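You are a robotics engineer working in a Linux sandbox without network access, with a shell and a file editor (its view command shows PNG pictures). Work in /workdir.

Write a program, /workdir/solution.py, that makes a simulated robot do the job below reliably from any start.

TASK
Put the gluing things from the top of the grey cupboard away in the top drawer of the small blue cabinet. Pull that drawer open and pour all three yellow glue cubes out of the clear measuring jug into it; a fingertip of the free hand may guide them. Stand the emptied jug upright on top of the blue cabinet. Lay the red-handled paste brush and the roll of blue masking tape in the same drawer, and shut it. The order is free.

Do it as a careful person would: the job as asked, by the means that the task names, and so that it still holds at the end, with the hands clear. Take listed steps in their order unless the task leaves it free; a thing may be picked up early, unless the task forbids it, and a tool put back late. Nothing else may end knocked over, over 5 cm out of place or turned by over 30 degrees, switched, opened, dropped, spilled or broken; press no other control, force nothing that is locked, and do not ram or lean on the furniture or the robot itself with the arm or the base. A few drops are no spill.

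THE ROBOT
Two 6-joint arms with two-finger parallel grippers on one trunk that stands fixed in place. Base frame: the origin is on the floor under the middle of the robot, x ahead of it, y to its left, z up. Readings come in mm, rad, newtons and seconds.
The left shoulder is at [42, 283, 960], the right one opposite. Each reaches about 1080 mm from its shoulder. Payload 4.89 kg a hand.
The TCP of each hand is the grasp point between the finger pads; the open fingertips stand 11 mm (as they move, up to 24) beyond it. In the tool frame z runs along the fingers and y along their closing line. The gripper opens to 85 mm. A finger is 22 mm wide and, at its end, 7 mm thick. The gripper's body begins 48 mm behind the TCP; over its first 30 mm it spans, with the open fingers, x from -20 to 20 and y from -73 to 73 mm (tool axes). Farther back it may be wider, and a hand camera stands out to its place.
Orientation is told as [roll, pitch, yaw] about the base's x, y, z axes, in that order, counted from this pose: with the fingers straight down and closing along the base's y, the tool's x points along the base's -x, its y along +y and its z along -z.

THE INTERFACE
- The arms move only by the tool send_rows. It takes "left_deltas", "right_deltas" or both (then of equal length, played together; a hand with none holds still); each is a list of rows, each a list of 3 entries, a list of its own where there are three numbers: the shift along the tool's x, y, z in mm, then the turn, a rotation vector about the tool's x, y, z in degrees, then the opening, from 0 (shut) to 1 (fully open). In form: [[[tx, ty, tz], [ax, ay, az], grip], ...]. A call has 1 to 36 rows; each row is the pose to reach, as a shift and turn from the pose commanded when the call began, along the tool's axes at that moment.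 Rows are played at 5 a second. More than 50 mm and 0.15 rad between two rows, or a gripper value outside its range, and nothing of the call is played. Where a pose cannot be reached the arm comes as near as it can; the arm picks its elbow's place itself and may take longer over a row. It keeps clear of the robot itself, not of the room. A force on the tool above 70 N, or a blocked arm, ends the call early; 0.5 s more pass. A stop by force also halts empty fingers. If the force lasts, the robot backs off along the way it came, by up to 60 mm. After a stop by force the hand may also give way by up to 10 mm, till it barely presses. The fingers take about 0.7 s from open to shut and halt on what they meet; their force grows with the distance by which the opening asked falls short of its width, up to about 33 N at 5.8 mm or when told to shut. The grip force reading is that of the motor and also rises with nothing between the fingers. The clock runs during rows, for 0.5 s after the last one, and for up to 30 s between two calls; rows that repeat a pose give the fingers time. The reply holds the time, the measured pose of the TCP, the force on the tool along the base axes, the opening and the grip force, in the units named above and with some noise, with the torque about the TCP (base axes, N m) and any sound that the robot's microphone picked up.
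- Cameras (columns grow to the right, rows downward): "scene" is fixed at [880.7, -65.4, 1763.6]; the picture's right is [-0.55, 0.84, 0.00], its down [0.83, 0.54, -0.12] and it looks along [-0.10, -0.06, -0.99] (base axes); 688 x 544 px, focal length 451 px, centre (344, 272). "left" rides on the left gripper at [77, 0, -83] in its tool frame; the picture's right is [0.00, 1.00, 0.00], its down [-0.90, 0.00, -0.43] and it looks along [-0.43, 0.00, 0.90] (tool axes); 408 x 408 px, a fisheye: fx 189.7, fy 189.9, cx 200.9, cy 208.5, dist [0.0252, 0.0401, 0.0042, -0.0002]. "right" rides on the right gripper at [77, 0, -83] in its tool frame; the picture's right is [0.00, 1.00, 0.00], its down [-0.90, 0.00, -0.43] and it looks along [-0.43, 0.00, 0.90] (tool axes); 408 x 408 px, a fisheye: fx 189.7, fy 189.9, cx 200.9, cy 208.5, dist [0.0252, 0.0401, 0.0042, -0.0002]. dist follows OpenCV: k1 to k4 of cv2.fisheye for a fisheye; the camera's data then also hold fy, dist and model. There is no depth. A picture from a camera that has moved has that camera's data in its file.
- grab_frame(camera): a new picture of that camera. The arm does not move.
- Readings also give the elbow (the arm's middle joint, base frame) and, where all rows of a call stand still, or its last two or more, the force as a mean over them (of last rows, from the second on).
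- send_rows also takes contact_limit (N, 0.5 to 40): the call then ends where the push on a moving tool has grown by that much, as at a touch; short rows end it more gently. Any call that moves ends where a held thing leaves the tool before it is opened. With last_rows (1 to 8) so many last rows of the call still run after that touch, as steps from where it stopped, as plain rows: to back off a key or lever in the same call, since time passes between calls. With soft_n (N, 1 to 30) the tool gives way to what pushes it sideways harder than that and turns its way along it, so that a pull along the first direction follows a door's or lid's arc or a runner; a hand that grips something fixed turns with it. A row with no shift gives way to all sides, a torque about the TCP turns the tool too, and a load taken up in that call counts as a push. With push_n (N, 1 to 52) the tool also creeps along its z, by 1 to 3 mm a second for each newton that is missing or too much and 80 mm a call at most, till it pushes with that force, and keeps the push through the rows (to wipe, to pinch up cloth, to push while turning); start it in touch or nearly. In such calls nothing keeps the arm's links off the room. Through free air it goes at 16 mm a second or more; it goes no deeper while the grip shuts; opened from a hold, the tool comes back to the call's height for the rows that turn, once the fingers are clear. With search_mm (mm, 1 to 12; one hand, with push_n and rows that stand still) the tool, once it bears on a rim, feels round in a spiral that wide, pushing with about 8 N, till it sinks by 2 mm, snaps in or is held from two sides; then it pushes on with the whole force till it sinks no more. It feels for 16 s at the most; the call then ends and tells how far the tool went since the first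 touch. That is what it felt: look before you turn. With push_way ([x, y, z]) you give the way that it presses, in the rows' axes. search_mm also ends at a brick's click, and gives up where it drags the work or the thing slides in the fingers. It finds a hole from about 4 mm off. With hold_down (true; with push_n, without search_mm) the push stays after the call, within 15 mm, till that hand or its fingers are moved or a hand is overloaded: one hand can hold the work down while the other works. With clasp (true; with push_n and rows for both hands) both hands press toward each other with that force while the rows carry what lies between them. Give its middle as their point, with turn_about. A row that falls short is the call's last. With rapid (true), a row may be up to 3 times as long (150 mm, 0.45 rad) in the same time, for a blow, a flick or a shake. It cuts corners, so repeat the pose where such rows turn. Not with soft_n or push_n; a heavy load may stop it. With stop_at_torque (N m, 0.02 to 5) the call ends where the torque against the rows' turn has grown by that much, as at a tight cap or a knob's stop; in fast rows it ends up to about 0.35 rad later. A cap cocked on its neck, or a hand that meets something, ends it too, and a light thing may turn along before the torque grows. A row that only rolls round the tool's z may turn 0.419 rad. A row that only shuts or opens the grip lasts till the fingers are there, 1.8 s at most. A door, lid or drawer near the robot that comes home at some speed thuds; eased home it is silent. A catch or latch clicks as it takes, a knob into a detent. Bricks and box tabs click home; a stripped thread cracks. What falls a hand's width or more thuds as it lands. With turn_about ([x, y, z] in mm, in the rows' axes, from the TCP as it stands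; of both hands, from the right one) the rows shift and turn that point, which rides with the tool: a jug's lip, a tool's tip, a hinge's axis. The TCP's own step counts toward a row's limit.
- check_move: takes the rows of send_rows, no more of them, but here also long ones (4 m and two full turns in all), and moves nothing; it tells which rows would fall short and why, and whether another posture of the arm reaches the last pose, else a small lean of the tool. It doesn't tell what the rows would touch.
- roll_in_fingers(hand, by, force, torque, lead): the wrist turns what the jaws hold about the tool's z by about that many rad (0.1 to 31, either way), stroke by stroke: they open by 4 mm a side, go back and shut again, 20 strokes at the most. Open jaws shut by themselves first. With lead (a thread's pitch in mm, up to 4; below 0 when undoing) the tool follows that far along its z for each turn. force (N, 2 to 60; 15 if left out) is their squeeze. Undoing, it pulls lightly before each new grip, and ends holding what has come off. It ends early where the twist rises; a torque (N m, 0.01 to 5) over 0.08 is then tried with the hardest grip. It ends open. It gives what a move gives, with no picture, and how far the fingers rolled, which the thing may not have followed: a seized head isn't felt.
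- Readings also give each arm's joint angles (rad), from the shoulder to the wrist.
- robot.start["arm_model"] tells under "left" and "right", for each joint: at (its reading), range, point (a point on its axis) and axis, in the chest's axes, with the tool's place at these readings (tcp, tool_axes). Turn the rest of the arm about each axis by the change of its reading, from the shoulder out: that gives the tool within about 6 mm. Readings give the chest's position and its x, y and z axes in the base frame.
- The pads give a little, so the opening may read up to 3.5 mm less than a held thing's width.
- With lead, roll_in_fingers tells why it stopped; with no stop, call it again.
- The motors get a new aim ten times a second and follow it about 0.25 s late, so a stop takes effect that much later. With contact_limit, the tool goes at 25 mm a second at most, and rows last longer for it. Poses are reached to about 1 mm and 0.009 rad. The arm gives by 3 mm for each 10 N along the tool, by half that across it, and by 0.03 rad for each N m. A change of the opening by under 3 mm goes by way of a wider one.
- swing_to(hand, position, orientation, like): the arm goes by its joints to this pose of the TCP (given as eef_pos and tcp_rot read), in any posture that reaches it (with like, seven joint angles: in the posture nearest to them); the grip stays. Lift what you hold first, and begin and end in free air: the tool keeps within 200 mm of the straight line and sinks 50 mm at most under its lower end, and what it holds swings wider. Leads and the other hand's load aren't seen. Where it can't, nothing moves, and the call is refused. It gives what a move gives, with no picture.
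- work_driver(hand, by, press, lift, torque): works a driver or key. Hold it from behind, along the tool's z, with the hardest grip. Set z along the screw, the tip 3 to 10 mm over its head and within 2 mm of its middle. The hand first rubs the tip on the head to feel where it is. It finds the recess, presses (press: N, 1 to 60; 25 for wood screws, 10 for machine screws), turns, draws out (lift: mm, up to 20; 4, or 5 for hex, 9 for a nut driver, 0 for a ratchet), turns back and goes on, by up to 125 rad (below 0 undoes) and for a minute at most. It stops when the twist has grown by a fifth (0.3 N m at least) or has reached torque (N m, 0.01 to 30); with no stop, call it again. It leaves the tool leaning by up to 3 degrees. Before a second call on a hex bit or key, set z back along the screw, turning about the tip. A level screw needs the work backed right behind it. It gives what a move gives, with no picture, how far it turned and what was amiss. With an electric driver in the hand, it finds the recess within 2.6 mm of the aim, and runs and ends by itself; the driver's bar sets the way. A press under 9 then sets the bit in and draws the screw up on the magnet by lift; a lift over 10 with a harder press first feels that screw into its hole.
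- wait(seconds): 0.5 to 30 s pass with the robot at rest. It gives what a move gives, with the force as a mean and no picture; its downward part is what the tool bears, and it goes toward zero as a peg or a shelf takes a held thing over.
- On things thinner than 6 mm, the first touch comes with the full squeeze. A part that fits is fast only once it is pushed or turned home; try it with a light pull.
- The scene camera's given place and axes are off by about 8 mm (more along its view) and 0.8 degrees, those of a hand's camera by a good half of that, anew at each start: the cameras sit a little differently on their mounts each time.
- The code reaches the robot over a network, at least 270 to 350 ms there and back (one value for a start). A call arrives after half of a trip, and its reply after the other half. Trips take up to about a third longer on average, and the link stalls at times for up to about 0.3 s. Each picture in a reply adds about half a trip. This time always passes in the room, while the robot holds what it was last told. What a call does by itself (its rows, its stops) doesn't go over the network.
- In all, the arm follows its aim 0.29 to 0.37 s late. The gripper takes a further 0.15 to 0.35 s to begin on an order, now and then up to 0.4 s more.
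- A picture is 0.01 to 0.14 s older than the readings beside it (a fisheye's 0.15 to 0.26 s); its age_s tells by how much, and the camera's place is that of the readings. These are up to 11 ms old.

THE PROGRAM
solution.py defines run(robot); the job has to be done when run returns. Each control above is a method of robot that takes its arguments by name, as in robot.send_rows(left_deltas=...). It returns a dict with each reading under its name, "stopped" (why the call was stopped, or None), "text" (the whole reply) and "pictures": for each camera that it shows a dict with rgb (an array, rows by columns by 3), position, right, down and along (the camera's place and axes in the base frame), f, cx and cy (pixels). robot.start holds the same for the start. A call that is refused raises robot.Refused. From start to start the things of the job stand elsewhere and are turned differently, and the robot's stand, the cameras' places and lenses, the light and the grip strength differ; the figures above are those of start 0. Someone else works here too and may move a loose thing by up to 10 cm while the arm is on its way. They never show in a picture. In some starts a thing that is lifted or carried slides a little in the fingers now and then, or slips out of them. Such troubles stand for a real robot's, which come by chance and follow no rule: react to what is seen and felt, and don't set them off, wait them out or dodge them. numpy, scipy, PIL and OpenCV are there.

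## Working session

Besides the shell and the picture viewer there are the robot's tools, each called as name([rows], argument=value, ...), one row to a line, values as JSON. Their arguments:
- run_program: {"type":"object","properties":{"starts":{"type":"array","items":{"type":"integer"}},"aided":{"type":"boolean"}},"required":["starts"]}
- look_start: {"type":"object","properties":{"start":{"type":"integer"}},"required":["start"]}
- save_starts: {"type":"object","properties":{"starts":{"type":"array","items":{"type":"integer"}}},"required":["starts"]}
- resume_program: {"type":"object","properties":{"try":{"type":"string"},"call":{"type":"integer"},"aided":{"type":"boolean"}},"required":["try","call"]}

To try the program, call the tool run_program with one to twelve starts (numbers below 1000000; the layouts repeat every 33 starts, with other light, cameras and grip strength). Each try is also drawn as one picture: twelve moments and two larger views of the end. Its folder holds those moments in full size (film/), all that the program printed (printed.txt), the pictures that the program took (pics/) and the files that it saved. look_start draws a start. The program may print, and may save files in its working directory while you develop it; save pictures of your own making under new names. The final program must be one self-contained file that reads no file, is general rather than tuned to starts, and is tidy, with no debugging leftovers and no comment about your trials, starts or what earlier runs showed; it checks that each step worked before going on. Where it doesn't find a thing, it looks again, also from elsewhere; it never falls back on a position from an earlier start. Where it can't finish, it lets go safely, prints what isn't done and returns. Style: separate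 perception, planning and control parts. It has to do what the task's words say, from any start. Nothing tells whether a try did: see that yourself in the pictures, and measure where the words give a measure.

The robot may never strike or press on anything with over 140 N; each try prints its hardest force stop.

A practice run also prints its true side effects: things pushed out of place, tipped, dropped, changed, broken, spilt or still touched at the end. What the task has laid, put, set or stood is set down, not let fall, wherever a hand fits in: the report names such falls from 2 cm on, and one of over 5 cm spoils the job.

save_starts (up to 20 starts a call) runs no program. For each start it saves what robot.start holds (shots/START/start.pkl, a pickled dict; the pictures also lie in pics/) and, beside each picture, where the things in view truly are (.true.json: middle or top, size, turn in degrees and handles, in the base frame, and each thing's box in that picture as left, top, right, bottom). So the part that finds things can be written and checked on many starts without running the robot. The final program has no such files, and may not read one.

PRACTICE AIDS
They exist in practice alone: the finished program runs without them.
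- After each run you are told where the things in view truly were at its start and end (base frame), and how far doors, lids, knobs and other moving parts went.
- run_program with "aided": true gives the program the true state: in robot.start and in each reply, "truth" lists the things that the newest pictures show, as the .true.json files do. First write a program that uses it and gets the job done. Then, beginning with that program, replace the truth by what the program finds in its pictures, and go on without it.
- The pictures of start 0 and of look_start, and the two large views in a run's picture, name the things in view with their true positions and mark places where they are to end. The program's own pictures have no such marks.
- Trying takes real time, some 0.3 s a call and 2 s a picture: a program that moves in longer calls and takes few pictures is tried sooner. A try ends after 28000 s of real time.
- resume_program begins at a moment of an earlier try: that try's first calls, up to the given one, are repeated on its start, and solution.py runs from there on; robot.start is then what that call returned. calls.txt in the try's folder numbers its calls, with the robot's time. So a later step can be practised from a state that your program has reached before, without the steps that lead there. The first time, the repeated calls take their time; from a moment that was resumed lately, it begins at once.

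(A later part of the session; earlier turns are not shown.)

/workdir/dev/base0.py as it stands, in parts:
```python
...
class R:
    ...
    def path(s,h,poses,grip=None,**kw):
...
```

```bash
cd /workdir && sed -n 420,1000p solution.py
```

```text
    SPREADS = np.array([*[[3, 3, 6, 0.005, 0.005, 0.005]] * 2, [30, 30, 1, 0.002, 0.002, 0.1]])
    PIXEL_NOISE = 0.4

    def __init__(self):
        self.values = np.zeros(self.SPREADS.shape)
        self.first_guess = np.eye(4)
        self.sightings = []

    @property
    def cabinet(self):
        x, y, _, _, _, yaw = self.values[-1]
        return self.first_guess @ level(x, y, 0, yaw)

    def camera(self, hand, picture):
        return Camera(picture, self.values[HANDS.index(hand)])

    def guess_cabinet(self, pose):
        """Begins anew from this pose of the cabinet."""
        self.first_guess, self.values[-1] = pose, 0
        self.sightings = [seen for seen in self.sightings if seen.tool is not None]

    def add_pads(self, hand, picture, tool):
        """Takes in a picture that shows the hand's open fingers."""
        camera, pads = Camera(picture), pad_outline()
        offsets = grid(span(-14, 14, 2), span(-14, 14, 2), span(-24, 24, 3))
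        scores = pads.contrast(camera, camera.darkness, shift(*(-offsets @ camera.axes).T) @ tool, pixels=2)
        if scores.max() > 0.15:
            self.values[HANDS.index(hand), :3] = offsets[np.argmax(scores)]
            camera = self.camera(hand, picture)
            self.sightings.append(Sighting(hand, picture, pads.edges(camera, camera.darkness, tool, 3)[0], tool))
            self._fit(self.sightings)

    def add_cabinet(self, hand, picture):
        """Takes in a picture if it shows the cabinet's top about where it is thought to be.

        Gives the share of the top's edges in sight that were matched.
        """
        outline, before = cabinet_outline(15), self.values
        rim = outline[outline.tangents[:, 2] == 0]
        for reach in (7, 3):
            camera = self.camera(hand, picture)
            image = np.where(camera.clear > 0, camera.blueness, np.nan)
            edges, in_sight = rim.edges(camera, image, self.cabinet, reach)
            self._fit([*self.sightings, Sighting(hand, picture, edges)])
        matched = (np.abs(edges.misses(self.camera(hand, picture), self.cabinet)) < 1.5).sum()
        if matched < max(12, 0.4 * in_sight):
            self.values = before
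            return 0.0
        self.sightings.append(Sighting(hand, picture, edges))
        return matched / in_sight

    def _fit(self, sightings):
        def misses(values):
            *mounts, (x, y, z, roll, pitch, yaw) = values.reshape(self.SPREADS.shape)
            cabinet = (self.first_guess @ level(x, y, CABINET_TOP + z, yaw) @ turn("y", pitch) @ turn("x", roll)
                       @ shift(0, 0, -CABINET_TOP))
            return np.concatenate([seen.edges.misses(Lens(seen.picture, mounts[HANDS.index(seen.hand)]),
                                                     cabinet if seen.tool is None else seen.tool)
                                   for seen in sightings]) / self.PIXEL_NOISE

        self.values = robust_fit(misses, self.values.ravel(), self.SPREADS.ravel()).reshape(self.SPREADS.shape)


class Area:
    """A level rectangle in some frame, onto which pictures are laid out like a map."""
    CELL = 2.5

    def __init__(self, frame, xs, ys, z):
        self.frame, self.xs, self.ys, self.z = frame, xs, ys, z
        self.x, self.y = np.arange(*xs, self.CELL), np.arange(*ys, self.CELL)

    def map(self, camera, image, height):
        points = transform(self.frame, grid(self.x, self.y, [self.z + height]))
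        return camera.sample(image, points.reshape(len(self.x), len(self.y), 3))

    def pose(self, row, column, yaw=0.0):
        return self.frame @ level(self.xs[0] + row * self.CELL, self.ys[0] + column * self.CELL, self.z, yaw)

    def contains(self, pose, margin=0.0):
        x, y, z = place_of(inverse(self.frame) @ pose)
        return (self.xs[0] + margin <= x <= self.xs[1] - margin and self.ys[0] + margin <= y <= self.ys[1] - margin
                and abs(z - self.z) < 40)

    def inner(self, margin):
        return Area(self.frame, np.add(self.xs, (margin, -margin)), np.add(self.ys, (margin, -margin)), self.z)

    @staticmethod
    def about(pose, reach=150):
        """The square round an upright thing."""
        return Area(pose, (-reach, reach), (-reach, reach), 0)

    def blobs(self, mask, least_size, height):
        """Boxes (frame, low corner, high corner) of this height round the patches of a map, and their sizes."""
        mask = cv2.morphologyEx(mask.astype(np.uint8), cv2.MORPH_OPEN, np.ones((3, 3), np.uint8))
        count, labels, stats, _ = cv2.connectedComponentsWithStats(mask)
        boxes, sizes = [], []
        for label in range(1, count):
            size = stats[label, cv2.CC_STAT_AREA] * self.CELL ** 2
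            if size >= least_size:
                middle, sides, angle = cv2.minAreaRect(np.argwhere(labels == label).astype(np.float32))
                x, y = (np.array(sides) + 1) * self.CELL / 2
                boxes.append((self.pose(*middle, angle * DEG), (-x, -y, 0), (x, y, height)))
                sizes.append(size)
        return boxes, sizes

    def match(self, layers, reach, yaws=(0.0,)):
        """Best pose and score for pairs of a map and a function that weighs places on the thing."""
        marks = np.arange(-round(reach / self.CELL), round(reach / self.CELL) + 1) * self.CELL
        x, y = np.meshgrid(marks, marks, indexing="ij")
        best = (-np.inf, None)
        for yaw in yaws:
            along, across = x * math.cos(yaw) + y * math.sin(yaw), y * math.cos(yaw) - x * math.sin(yaw)
            total = 0
            for image, weigh in layers:
                kernel = weigh(along, across).astype(np.float32)
                total = total + cv2.filter2D(image, -1, kernel / kernel.clip(0).sum(), borderType=cv2.BORDER_CONSTANT)
            row, column = np.unravel_index(np.argmax(total), total.shape)
            if total[row, column] > best[0]:
                best = (float(total[row, column]), self.pose(row, column, yaw))
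        return best[1], best[0] / len(layers)


def find_cabinet(cameras):
    """The pose of the blue cabinet, its front toward the robot, or None."""
    def fit(outline, pixels, width):
        return lambda poses: np.mean([outline.contrast(c, c.blue, poses, pixels, width) for c in cameras], axis=0)

    floor = Area(np.eye(4), (0, 1500), (-1200, 1200), CABINET_TOP)
    blue = sum(floor.map(camera, camera.blue, 0) for camera in cameras)
    seed, _ = floor.match([(blue, lambda x, y: np.hypot(x, y) < CABINET_WIDTH / 2)], CABINET_WIDTH / 2)
    x, y, yaw = grid(span(-200, 200, 25), span(-200, 200, 25), np.arange(-90, 90, 9) * DEG).T
    poses = seed @ level(x, y, -CABINET_TOP, yaw + math.atan2(seed[1, 3], seed[0, 3]))
    pose = poses[np.argmax(fit(cabinet_outline(110), 0, 30)(poses))]
    for step, angle, pixels, width in ((10, 2 * DEG, 1, 14), (3, 0.7 * DEG, 2, 3)):
        pose, value = climb_level(fit(cabinet_outline(20), pixels, width), pose, step, angle, 2)
    if dot(pose[:3, 0], place_of(pose)) < 0:
        pose = pose @ turn("z", math.pi)
    return pose if value > 0.08 else None


def find_tape(camera, area):
    """The pose of the roll of tape lying on this area, or None."""
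    def weigh(x, y):
        radius = np.hypot(x, y)
        return (1.0 * (abs(radius - 48.5) < 7.5) - 1.0 * (abs(radius - 31) < 8) - 0.45 * (abs(radius - 78) < 6))

    pose, value = area.match([(area.map(camera, camera.blue, TAPE_HEIGHT), weigh)], 85)
    if value < 0.3:
        return None
    radial = circle(1, 0, 48)
    core = circle(TAPE_CORE_RADIUS, TAPE_HEIGHT, 48)[::-1]
    outline = (Outline.edge(circle(TAPE_RADIUS, TAPE_HEIGHT, 48), (0, 0, 1), radial)
               + Outline.edge(circle(TAPE_RADIUS, 0, 48), (0, 0, -1), radial)
               + Outline.border([*core, core[0]], (0, 0, 1), 6))
    best, value = climb(lambda xy: outline.contrast(camera, camera.blue, pose @ shift(*xy.T), 1.5, 1), (0, 0), (3, 3))
    return pose @ shift(*best) if value > 0.25 else None


def brush_half_width(x):
    return np.interp(x, *zip(*BRUSH_HANDLE, (BRUSH_END, BRUSH_HALF_WIDTH)), left=-99, right=-99)


def find_brush(camera, area):
    """The pose of the brush lying on this area, or None."""
    shoulder = BRUSH_HANDLE[-1][0]

    def weigh(x, y):
        handle = (abs(y) < brush_half_width(x)) & (x < shoulder)
        around = (abs(y) < 38) & (x > BRUSH_HANDLE[0][0] - 15) & (x < shoulder + 20)
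        return 1.0 * handle - 0.6 * (around & ~handle)

    red = area.map(camera, camera.red, BRUSH_HEIGHT / 2)
    pose, value = area.match([(red, weigh)], 130, np.arange(0, 360, 6) * DEG)
    if value < 0.3:
        return None
    corners = [(x, side * y, BRUSH_HEIGHT / 2) for side in (1, -1) for x, y in BRUSH_HANDLE[::-side]]
    outline = (Outline.border(corners[:len(BRUSH_HANDLE)] + corners[len(BRUSH_HANDLE) + 1:], (0, 0, 1), 4)
               + Outline.border([(shoulder, y, BRUSH_HEIGHT) for y in (-18, 18)], (0, 0, 1), 2))
    pose, value = climb_level(lambda poses: outline.contrast(camera, camera.red, poses, 1.5, 3), pose, 2, 2 * DEG)
    return pose if value > 0.25 else None


def find_cubes(camera, area):
    """Boxes round the cubes on this area, and about how many cubes they hold."""
    boxes, sizes = area.blobs(area.map(camera, camera.yellow, CUBE_HEIGHT / 2) > 0.5, 200, CUBE_SIDE)
    return boxes, sum(max(1, round(size / (1.4 * CUBE_SIDE ** 2))) for size in sizes)


def find_clutter(camera, area, things):
    """Boxes round the dark things on this area, other than those at the poses given."""
    seen = area.map(camera, camera.clear, 0) > 0.99
    brightness = area.map(camera, camera.brightness, 0)
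    dark = seen & (brightness < np.median(brightness[seen]) - 0.45) if seen.any() else seen
    points = transform(area.frame, grid(area.x, area.y, [area.z]))
    for name, pose in things.items():
        x, y, _ = transform(inverse(pose), points).T
        covered = (abs(x) < BRUSH_END + 25) & (abs(y) < 48) if name == "brush" else np.hypot(x, y) < 85
        dark &= ~covered.reshape(dark.shape)
    return area.blobs(dark, 1500, CLUTTER_HEIGHT)[0]


def find_opening(camera, cabinet):
    """How far the top drawer stands open, from the outline of its front."""
    panel = Outline.box((CABINET_FRONT, -PANEL_HALF_WIDTH, PANEL_BOTTOM),
                        (CABINET_FRONT + PANEL_THICKNESS, PANEL_HALF_WIDTH, PANEL_TOP), 10)
    openings = span(0, 325, 1)
    scores = np.min([panel.contrast(camera, camera.blue, cabinet @ shift(-openings), 1.5, width)
                     for width in (2, 6)], axis=0)
    return float(openings[np.argmax(scores)]) if scores.max() > 0.2 else 0.0


def jug_wall(azimuths, heights):
    radii = np.interp(heights, (0, JUG_HEIGHT), (JUG_FOOT_RADIUS, JUG_RIM_RADIUS))
    return np.stack(np.broadcast_arrays(radii * np.cos(azimuths), radii * np.sin(azimuths), heights), -1)


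def jug_outlines():
    """The round body of the jug, and its handle."""
    facet, taper = 10 * DEG, (JUG_RIM_RADIUS - JUG_FOOT_RADIUS) / JUG_HEIGHT

    def normals(azimuths):
        return np.stack([np.cos(azimuths), np.sin(azimuths), np.full(len(azimuths), -taper)], -1)

    ring = np.arange(0, 2 * math.pi - 0.01, facet)
    azimuths, heights = grid(ring, span(20, 130, 19)).T
    body = (Outline.edge(jug_wall(azimuths, heights), normals(azimuths - facet / 2), normals(azimuths + facet / 2))
            + Outline.edge(jug_wall(ring, JUG_HEIGHT), (0, 0, 1), normals(ring))
            + Outline.edge(jug_wall(ring[::2], 0), (0, 0, -1), normals(ring[::2])))
    x, y = STRAP_THICKNESS / 2, STRAP_WIDTH / 2
    handle = (Outline.box((STRAP_X - x, -y, STRAP_BOTTOM), (STRAP_X + x, y, STRAP_TOP - 15), 11)
              + Outline.box((STRAP_X + 8, -y, STRAP_TOP - 2 * x), (-JUG_RIM_RADIUS - 3, y, STRAP_TOP), 11))
    return body, handle


JUG_BODY, JUG_HANDLE = jug_outlines()
JUG_MARKS = np.concatenate([grid(span(first, last, 4) * DEG, [height]) for height, first, last in JUG_SCALE])


def jug_place_evidence(camera, poses, width):
    """How clearly the jug's round body, and cubes in its foot, show at these poses."""
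    inside, outside = (camera.sample(camera.yellow, transform(poses, ring)).mean(-1)
                       for ring in (circle(30, CUBE_HEIGHT + 4, 18), circle(56, CUBE_HEIGHT - 6, 18)))
    cubes = np.maximum(inside - 1.5 * outside, 0)
    return 2 * cubes + JUG_BODY.contrast(camera, camera.veil, poses, 1.5, width, foreign=3.5)


def jug_turn_evidence(camera, poses):
    """How clearly the jug's handle and its red scale show at these poses."""
    below, on, above = (camera.sample(camera.tint, transform(poses, jug_wall(JUG_MARKS[:, 0], JUG_MARKS[:, 1] + rise)))
                        for rise in (-7, 0, 7))
    scale = np.clip(np.minimum(below, above) - on, -0.5, 1.5).mean(-1)
    return scale + JUG_HANDLE.contrast(camera, camera.veil, poses, 2, 1, foreign=3)


def jug_places(cameras, area):
    """The three likeliest places for the jug on an area, and the best one's lead in evidence over all far from it."""
    xy = grid(span(*area.xs, 7), span(*area.ys, 7))
    scores = np.mean([jug_place_evidence(camera, area.frame @ shift(*xy.T, area.z), 4) for camera in cameras], axis=0)
    places, lead = [], scores.max() - scores[np.linalg.norm(xy - xy[np.argmax(scores)], axis=1) > 70].max()
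    for _ in range(3):
        peak = xy[np.argmax(scores)]
        places.append(area.frame @ shift(*peak, area.z))
        scores[np.linalg.norm(xy - peak, axis=1) < 20] = -np.inf
    return places, lead


def find_jug(camera, area):
    """About where the jug stands on this area, or None. A far picture does not tell how it is turned."""
    places, lead = jug_places([camera], area.inner(30))
    return places[0] if lead > 0.27 else None


def fit_jug(cameras, guess, yaws):
    """The jug's pose from close pictures, about the guess and turned from it by about one of the yaws; or None."""
    def by_place(poses):
        return sum(jug_place_evidence(camera, poses, 1) for camera in cameras)

    def by_turn(poses):
        return sum(jug_turn_evidence(camera, poses) for camera in cameras)

    seeds = np.array([guess, *jug_places(cameras, Area.about(guess))[0]])
    places = (seeds[:, None] @ shift(*grid(span(-9, 9, 3), span(-9, 9, 3)).T)).reshape(-1, 4, 4)
    scores = by_place(places) + np.array([by_turn(places @ turn("z", yaw)) for yaw in yaws])
    row, column = np.unravel_index(np.argmax(scores), scores.shape)
    pose, value = climb_level(lambda poses: by_place(poses) + by_turn(poses),
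                              places[column] @ turn("z", yaws[row]), 1.2, 1.5 * DEG, 2)
    rival = scores[np.abs(wrapped(yaws - yaws[row])) > 25 * DEG].max(initial=0)
    return pose if value > len(cameras) and value > rival + 0.55 else None


def find_again(name, camera, last):
    """A thing's pose in a close picture, if it is still about where it was last seen; or None."""
    if name == "jug":
        pose = fit_jug([camera], last, np.zeros(1))
        return last if pose is not None and gap(pose, last)[0] < 7 else None
< truncated lines 296-303 >
...===============
# Planning
# ======================================================================

STANDOFF = 110.0        # from where a grasp is approached
LIFT = 45.0             # how high a thing is carried over its support
HOVER = 25.0            # where the feeling descent onto an open support begins
HIGHEST_REST = 38.0     # how high a thing may come to rest on others in the drawer
TRANSIT_MARGIN, WARY_MARGIN = 22.0, 50.0
CLOSE_MARGIN = 1.5
TRIED_GRIPS = 24
RELAY_COST = 3.0        # of setting a thing down once more on its way
FULL_TILT = 135 * DEG
WIDE_OPEN, OPEN_ENOUGH, HALF_OPEN = 300.0, 250.0, 150.0
FRONT_PITCHES = ((55, 55), (55, 68), (55, 80), (55, 92), (55, 104))
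INSIDE_PITCHES = ((95, 95), (105, 105), (115, 115))
RUN_UP = 15.0           # before the fingertips meet the drawer's front
BAR_APPROACH_WIDTH, BAR_PULLING_WIDTH = 30.0, 16.0
WRISTS = (1, -1)        # the two postures of a wrist: the sign of its middle joint
CAMERA_IN_TOOL = (77.0, 0.0, -83.0)
JOINT_WEIGHTS = np.array([1.0, 1.0, 0.7, 0.4, 0.4, 0.2])


def other_hand(hand):
    return HANDS[1 - HANDS.index(hand)]


class Arm:
    """Kinematics of one arm. The left one is worked out as the mirror image of the right."""
    JOINTS = [0, 1, 3, 4, 5, 6]

    def __init__(self, hand, model, chest):
        self.hand = hand
        self.mirror = np.array([1.0, 1.0 if hand == "right" else -1.0, 1.0])
        points, axes = np.array(model["point"])[self.JOINTS], np.array(model["axis"])[self.JOINTS]
        self.base = points[0] + chest
        self.limits = np.array(model["range"])[self.JOINTS].T
        self.upper, self.fore = (np.linalg.norm(np.cross(points[k + 1] - points[k], axes[1])) for k in (1, 2))
        self.shoulder_offset, self.elbow_offset, _, self.wrist_offset = np.abs((points[1:5] - points[0]) @ axes[1])
        self.wrist_length = abs((points[5] - points[4]) @ axes[4])
        self.tool_length = abs((np.array(model["tcp"]) - points[4]) @ axes[5])

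    @staticmethod
    def _plane(azimuth):
        cos, sin = np.cos(azimuth), np.sin(azimuth)
        return np.stack([cos, sin, 0 * cos], -1), np.stack([-sin, cos, 0 * cos], -1), np.array([0.0, 0.0, 1.0])

    def _chain(self, joints):
        """Elbow and wrist in the arm's plane, the plane's normal, and the wrist's axes (base frame)."""
        ahead, side, up = self._plane(joints[..., 0])
        shoulder, elbow, bend, swivel, roll = (joints[..., k, None] for k in range(1, 6))
        elbow_at = self.upper * (np.sin(shoulder) * ahead + np.cos(shoulder) * up)
        wrist_at = elbow_at + self.fore * (np.sin(shoulder + elbow) * ahead + np.cos(shoulder + elbow) * up)
        pitch = shoulder + elbow - bend
        stem = np.cos(pitch) * ahead - np.sin(pitch) * up
        z = np.cos(swivel) * side - np.sin(swivel) * (np.sin(pitch) * ahead + np.cos(pitch) * up)
        x = -np.cos(roll) * stem - np.sin(roll) * np.cross(z, stem)
        return [vector * self.mirror for vector in (elbow_at, wrist_at, side, stem, x, z)]

    def poses(self, joints):
        _, wrist, side, stem, x, z = self._chain(joints)
        poses = np.tile(np.eye(4), joints.shape[:-1] + (1, 1))
        tcp = self.base + wrist + self.wrist_offset * side + self.wrist_length * stem + self.tool_length * z
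        poses[..., :3, :] = np.stack([x, np.cross(z, x), z, tcp], -1)
        return poses

    def solve(self, poses, wrist):
        """Joint angles, elbow up, for these tool poses; and how strained each is (inf: out of reach)."""
        x, z = poses[..., :3, 0] * self.mirror, poses[..., :3, 2] * self.mirror
        centre = (place_of(poses) - self.base) * self.mirror - self.tool_length * z
        radius = np.maximum(np.hypot(centre[..., 0], centre[..., 1]), self.wrist_offset)
        azimuth = np.arctan2(centre[..., 1], centre[..., 0]) - np.arcsin(self.wrist_offset / radius)
        ahead, side, up = self._plane(azimuth)
        swivel = wrist * np.arccos(np.clip(dot(z, side), -1, 1))
        pitch = np.arctan2(-wrist * dot(z, ahead), -wrist * z[..., 2])
        stem = np.cos(pitch)[..., None] * ahead - np.sin(pitch)[..., None] * up
        out, high = dot(centre - self.wrist_length * stem, ahead), (centre - self.wrist_length * stem)[..., 2]
        elbow = np.arccos(np.clip((out ** 2 + high ** 2 - self.upper ** 2 - self.fore ** 2)
                                  / (2 * self.upper * self.fore), -1, 1))
        shoulder = np.arctan2(out, high) - np.arctan2(self.fore * np.sin(elbow), self.upper + self.fore * np.cos(elbow))
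        middle = self.limits[:, 3].mean()
        bend = middle + wrapped(shoulder + elbow - pitch - middle)
        roll = np.arctan2(-dot(x, np.cross(z, stem)), -dot(x, stem))
        joints = np.stack([azimuth, shoulder, elbow, bend, swivel, roll], -1)
        slack = np.minimum.reduce([(elbow - 0.2) / 0.45, (np.abs(np.sin(swivel)) - 0.3) / 0.35,
                                   (self.room(joints) - 0.05) / 0.3, (radius - 215) / 150])
        return joints, np.where(slack > 0, np.clip(1 - slack, 0, 1), np.inf)

    def room(self, joints):
        """The least angle left to a joint's limit."""
        return np.minimum(joints - self.limits[0], self.limits[1] - joints).min(-1)

    def spheres(self, joints):
        """Rows of (x, y, z, radius) round the upper arm, the forearm and the wrist."""
        elbow, wrist, side, stem, _, z = (vector[..., None, :] for vector in self._chain(joints))

        def row(a, b, count, radius):
            centres = self.base + a + np.linspace(0, 1, count)[:, None] * (b - a)
            return np.concatenate([centres, np.full(centres.shape[:-1] + (1,), radius)], -1)

        shoulder, inner, outer = self.shoulder_offset * side, self.elbow_offset * side, self.wrist_offset * side
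        hub = wrist + outer + self.wrist_length * stem
        upper = [row(0 * side - (0, 0, 90), 0 * side, 2, 75), row(shoulder, elbow + shoulder, 6, 66)]
        fore = [row(elbow + inner, wrist + inner, 7, 62)]
        hand_side = [row(wrist + 0.5 * outer, wrist + outer - 20 * stem, 2, 52),
                     row(hub - 50 * stem, hub - 20 * z, 2, 52), row(hub + 30 * z, hub + 80 * z, 2, 50)]
        return [np.concatenate(part, -2) for part in (upper, fore, hand_side)]

    @property
    def parked(self):
        """Joint angles with the arm drawn in and turned aside."""
        return np.array([-1.0, -0.3, 1.9, 1.6, math.pi / 2, -1.0])


def balls(centres, radius):
    centres = np.asarray(centres, float).reshape(-1, 3)
    return np.column_stack([centres, np.full(len(centres), radius)])


def moved_balls(poses, spheres):
    centres = transform(poses, spheres[:, :3])
    return np.concatenate([centres, np.broadcast_to(spheres[:, 3:], centres.shape[:-1] + (1,))], -1)


def hand_spheres(width):
    """Spheres round the gripper and its camera, in the tool frame."""
    tip, half = fingertip(width), width / 2
    parts = [balls(grid([0], [-18, 18], [-68]), 26), balls(grid([0], [0], [-105, -135]), 46),
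             balls((85, 0, -95), 31), balls((55, 0, -120), 22)]
    for side in (-1, 1):
        knuckle, elbow = np.array([0, side * (half + 17), tip - 50]), np.array([0, side * (46 + half / 5), tip - 92])
        parts += [balls(grid([-7.5, 7.5], [side * (half + 3.5)], [tip - 3.5, tip - 16]), 3.5),
                  balls((0, side * (half + 9), tip - 32), 11), balls(knuckle, 16),
                  balls((knuckle + elbow) / 2, 18), balls(elbow, 21)]
    return np.concatenate(parts)


HAND_HULL = np.concatenate([balls((0, 0, -5), 52), balls((0, 0, -70), 76), balls((80, 0, -100), 36)])


@dataclass
class Shape:
    """A loose thing as spheres (for carrying), as a rough hull, and as boxes (as an obstacle)."""
    spheres: np.ndarray
    hull: np.ndarray
    boxes: list


SHAPES = {
    "jug": Shape(
        np.concatenate([balls(circle(41, 10, 12), 10), balls(circle(51, 135, 16), 10), balls((69, 0, 138), 7),
                        balls(circle(33, 32, 8), 20), balls(circle(39, 112, 8), 20), balls((0, 0, 56), 54),
                        balls((0, 0, 86), 57), balls(grid([STRAP_X], [0], [42, 70, 130]), 12)]),
        balls((0, 0, 75), 96),
        [((-60, -60, 0), (JUG_LIP, 60, JUG_HEIGHT)), ((-101, -12, 0), (-60, 12, JUG_HEIGHT))]),
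    "tape": Shape(
        balls(circle(45.5, 11, 20), 11), balls((0, 0, 12), 58),
        [((-x, -y, 0), (x, y, TAPE_HEIGHT)) for x, y in ((56, 22), (43, 43), (22, 56))]),
    "brush": Shape(
        np.concatenate([balls([(x, side * max(0.0, np.interp(x, (-60, -35, 10), (7, 3, 17.5))), 8)
                               for x in span(-107, 103, 15) for side in (-1, 1)], 8)]),
        balls(grid([-70, 0, 70], [0], [8]), 48),
        [((-115, -15, 0), (-14, 15, BRUSH_HEIGHT)), ((-14, -26, 0), (BRUSH_END, 26, BRUSH_HEIGHT))]),
}

# Propped up here, the brush would tip its handle up too high for the drawer to shut.
BRUSH_NECK = balls(grid([-20, 0, 20], [0], [8]), 16)
JUG_ANY_TURN = [((-x, -y, 0), (x, y, JUG_HEIGHT + 10)) for x, y in ((112, 45), (87, 87), (45, 112))]
TRUNK_BOXES = [((-105, -565, 740), (185, 565, 800)), ((-75, -75, 0), (75, 75, 800)),
               ((-100, -35, 800), (-30, 35, 2000))]


@dataclass
class Layout:
    """What is known of the room."""
    cabinet: np.ndarray
    opening: float = 0.0
    things: dict = field(default_factory=dict)
    jug_turn_known: bool = False
    cubes: list = field(default_factory=list)
    clutter: list = None        # on the cupboard; None as long as its top has not been looked at

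    @property
    def cupboard_top(self):
        return Area(self.cabinet, CUPBOARD_X, CUPBOARD_Y, CUPBOARD_TOP)

    @property
    def cabinet_top(self):
        return Area(self.cabinet, (CABINET_FRONT, -CABINET_FRONT), (-CABINET_WIDTH / 2, CABINET_WIDTH / 2), CABINET_TOP)

    @property
    def drawer_floor(self):
        front = CABINET_FRONT - self.opening + DRAWER_FRONT_WALL
        return Area(self.cabinet, (front, front + DRAWER_LENGTH), (-DRAWER_HALF_WIDTH, DRAWER_HALF_WIDTH), DRAWER_FLOOR)

    def note(self, name, pose):
        """Takes in a thing's pose from a far picture. That tells the jug's turn only if it has stayed in place."""
        if name == "jug":
            self.jug_turn_known = self.jug_turn_known and gap(pose, self.things["jug"])[0] < 20
            if self.jug_turn_known:
                pose = shift(*place_of(pose - self.things["jug"])) @ self.things["jug"]
        self.things[name] = pose

    def furniture(self):
        """Boxes (frame, low corner, high corner) of all that is fixed."""
        half, (back, left), (front, right) = CABINET_WIDTH / 2, *np.array([CUPBOARD_X, CUPBOARD_Y]).T[::-1]
        middle = (left + right) / 2
        boxes = [((CABINET_FRONT, -half, 0), (-CABINET_FRONT, half, CABINET_TOP)),
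                 ((BAR_X - 8, -65, 0), (CABINET_FRONT, 65, PANEL_BOTTOM - 35)),
                 ((front, right, 0), (back, left, CUPBOARD_TOP)),
                 ((front - 45, middle - 65, 450), (front, middle + 65, CUPBOARD_TOP - 20)),
                 ((front, right - 400, 0), (back, right, CUPBOARD_TOP)),
                 ((WALL_X, -3000, 0), (WALL_X + 500, 3000, 3000))]
        unseen = [(self.cabinet, (front, right, CUPBOARD_TOP), (back, left, CUPBOARD_TOP + JUG_HEIGHT))]
        return ([(self.cabinet, *box) for box in boxes] + [(np.eye(4), *box) for box in TRUNK_BOXES]
                + (unseen if self.clutter is None else self.clutter))

    def drawer(self):
        front, half = CABINET_FRONT - self.opening, DRAWER_HALF_WIDTH
        boxes = [((front, -PANEL_HALF_WIDTH, PANEL_BOTTOM), (front + PANEL_THICKNESS, PANEL_HALF_WIDTH, PANEL_TOP)),
                 ((front, -half, PANEL_BOTTOM), (front + DRAWER_FRONT_WALL, half, DRAWER_RIM)),
                 ((BAR_X - self.opening - 6, -62, BAR_Z - 6), (front, 62, BAR_Z + 6)),
                 ((front, -half, PANEL_BOTTOM - 30), (CABINET_FRONT, half, DRAWER_FLOOR)),
                 ((front, half, PANEL_BOTTOM), (CABINET_FRONT, half + 8, DRAWER_RIM)),
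                 ((front, -half - 8, PANEL_BOTTOM), (CABINET_FRONT, -half, DRAWER_RIM))]
        return [(self.cabinet, *box) for box in boxes]

    def loose(self, without=()):
        return self.cubes + [(pose, *box) for name, pose in self.things.items() if name not in without
                             for box in (SHAPES[name].boxes if name != "jug" or self.jug_turn_known else JUG_ANY_TURN)]

    def obstacles(self, without=(), contents=True):
        """All boxes, but those of the things named and, if so asked, of the drawer's contents."""
        loose = [box for box in self.loose(without) if contents or box[0][2, 3] > DRAWER_RIM]
        return self.furniture() + self.drawer() + loose


def box_clearance(spheres, boxes):
    """The least gap between spheres (n, m, 4) and boxes, for each of the n."""
    spheres = spheres.astype(np.float32)
    least, last = np.full(spheres.shape[:-1], 1e4, np.float32), None
    for frame, low, high in boxes:
        if frame is not last:
            offsets = (spheres[..., :3] - place_of(frame).astype(np.float32)).reshape(-1, 3)
            local, last = (frame[:3, :3].T.astype(np.float32) @ offsets.T).reshape(3, *least.shape), frame
        x, y, z = (np.maximum(float(a) - values, values - float(b)) for values, a, b in zip(local, low, high))
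        outside = np.sqrt(np.maximum(x, 0) ** 2 + np.maximum(y, 0) ** 2 + np.maximum(z, 0) ** 2)
        least = np.minimum(least, outside + np.minimum(np.maximum(np.maximum(x, y), z), 0))
    return (least - spheres[..., 3]).min(-1)


def sphere_clearance(a, b):
    distances = np.linalg.norm(a[..., :, None, :3] - b[..., None, :, :3], axis=-1)
    return (distances - a[..., :, None, 3] - b[..., None, :, 3]).min((-1, -2))


class Space:
    """Where one arm may go, with its fingers at some opening and maybe a thing in them."""

    def __init__(self, arm, boxes, other_arm, width, grip=None):
        self.arm, self.boxes, self.other_arm = arm, boxes, other_arm
        self.body, self.hull = hand_spheres(width), HAND_HULL
        if grip:
            shape = SHAPES[grip.grasps.name]
            self.body = np.concatenate([self.body, moved_balls(inverse(grip.hold), shape.spheres)])
            self.hull = np.concatenate([self.hull, moved_balls(inverse(grip.hold), shape.hull)])

    def clearance(self, joints):
        poses = self.arm.poses(joints)
        upper, fore, wrist = self.arm.spheres(joints)
        hull = moved_balls(poses, self.hull)
        outer = np.concatenate([wrist, hull], -2)
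        room = box_clearance(np.concatenate([fore, wrist, moved_balls(poses, self.body)], -2), self.boxes)
        return np.minimum.reduce([room, sphere_clearance(upper, outer), sphere_clearance(fore, hull) + 25,
                                  sphere_clearance(np.concatenate([upper, fore, outer], -2), self.other_arm) - 20])

    def strain(self, poses, wrist, margin=CLOSE_MARGIN):
        """Strain at each pose; inf where it is out of reach or in collision."""
        joints, strain = self.arm.solve(poses, wrist)
```

```bash
cd /workdir && ls runs/022_start3328/pics | grep png | tr '\n' ' '; echo; python3 - <<'E'
from PIL import Image, ImageDraw
import glob
sets={'020_start3302':['125','127','136','139'],'021_start3314':['098','100','109','113'],'022_start3325':['111','113','122','126']}
import os
p=sorted(os.path.basename(f)[:3] for f in glob.glob('runs/022_start3328/pics/*.png'))
print(p)
sets['022_start3328']=p[-9:-5]
im=Image.new('RGB',(408*4,408*4))
for r,(k,v) in enumerate(sets.items()):
    for c,n in enumerate(v):
        f=glob.glob(f'runs/{k}/pics/{n}_*.png')[0]
        i=Image.open(f).convert('RGB').resize((408,408)); ImageDraw.Draw(i).text((4,4),k[-4:]+' '+n,fill=(255,255,0))
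        im.paste(i,(408*c,408*r))
im.save('dev/slips.png')
E
tail -75 runs/022_start3328/calls.txt | tr '\n' ';'
```

```text
000_left.png 000_right.png 000_scene.png 001_scene.png 002_left.png 003_right.png 008_left.png 025_left.png 037_right.png 040_right.png 044_right.png 046_right.png 049_right.png 061_right.png 064_right.png 076_left.png 078_left.png 080_left.png 100_left.png 103_left.png 109_right.png 114_right.png 116_right.png 118_right.png 131_right.png 133_right.png 137_right.png 139_right.png 141_right.png 150_right.png 153_right.png 155_right.png 158_right.png 169_right.png 183_left.png 
['000', '000', '000', '001', '002', '003', '008', '025', '037', '040', '044', '046', '049', '061', '064', '076', '078', '080', '100', '103', '109', '114', '116', '118', '131', '133', '137', '139', '141', '150', '153', '155', '158', '169', '183']
75 282.7 s grab_frame;76 290.9 s send_rows;77 291.2 s grab_frame;78 298.1 s send_rows;79 303.7 s send_rows;80 310.8 s send_rows;81 317.6 s send_rows;82 317.9 s grab_frame;83 325.5 s send_rows;84 330.6 s send_rows;85 332.4 s send_rows;86 332.7 s grab_frame;87 336.7 s send_rows;88 337.0 s grab_frame;89 340.2 s send_rows;90 340.5 s grab_frame;91 343.5 s send_rows;92 346.0 s send_rows;93 347.8 s send_rows;94 353.1 s send_rows;95 358.2 s send_rows;96 363.3 s send_rows;97 367.9 s send_rows;98 369.5 s send_rows;99 372.3 s send_rows;100 377.3 s send_rows;101 377.6 s grab_frame;102 386.0 s send_rows;103 386.3 s grab_frame;104 392.1 s send_rows;105 393.8 s send_rows;106 394.1 s grab_frame;107 397.6 s send_rows;108 397.9 s grab_frame;109 400.8 s send_rows;110 401.1 s grab_frame;111 403.8 s send_rows;112 405.6 s send_rows;113 407.4 s send_rows;114 412.6 s send_rows;115 414.4 s send_rows;116 417.2 s send_rows;117 422.0 s send_rows;118 422.3 s grab_frame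;119 429.8 s send_rows;120 431.5 s send_rows;121 431.8 s grab_frame;122 435.3 s send_rows;123 435.6 s grab_frame;124 438.5 s send_rows;125 438.8 s grab_frame;126 441.5 s send_rows;127 443.3 s send_rows;128 445.1 s send_rows;129 452.2 s send_rows;130 457.3 s send_rows;131 461.4 s send_rows;132 463.1 s send_rows;133 465.9 s send_rows;134 470.6 s send_rows;135 471.0 s grab_frame;136 479.3 s send_rows;137 485.9 s send_rows;138 492.4 s send_rows;139 500.1 s send_rows;140 507.7 s send_rows;141 509.4 s send_rows;142 514.8 s send_rows;143 527.0 s send_rows;144 532.2 s send_rows;145 534.4 s send_rows;146 540.6 s send_rows;147 540.9 s grab_frame;148 548.7 s send_rows;149 555.5 s send_rows;
```

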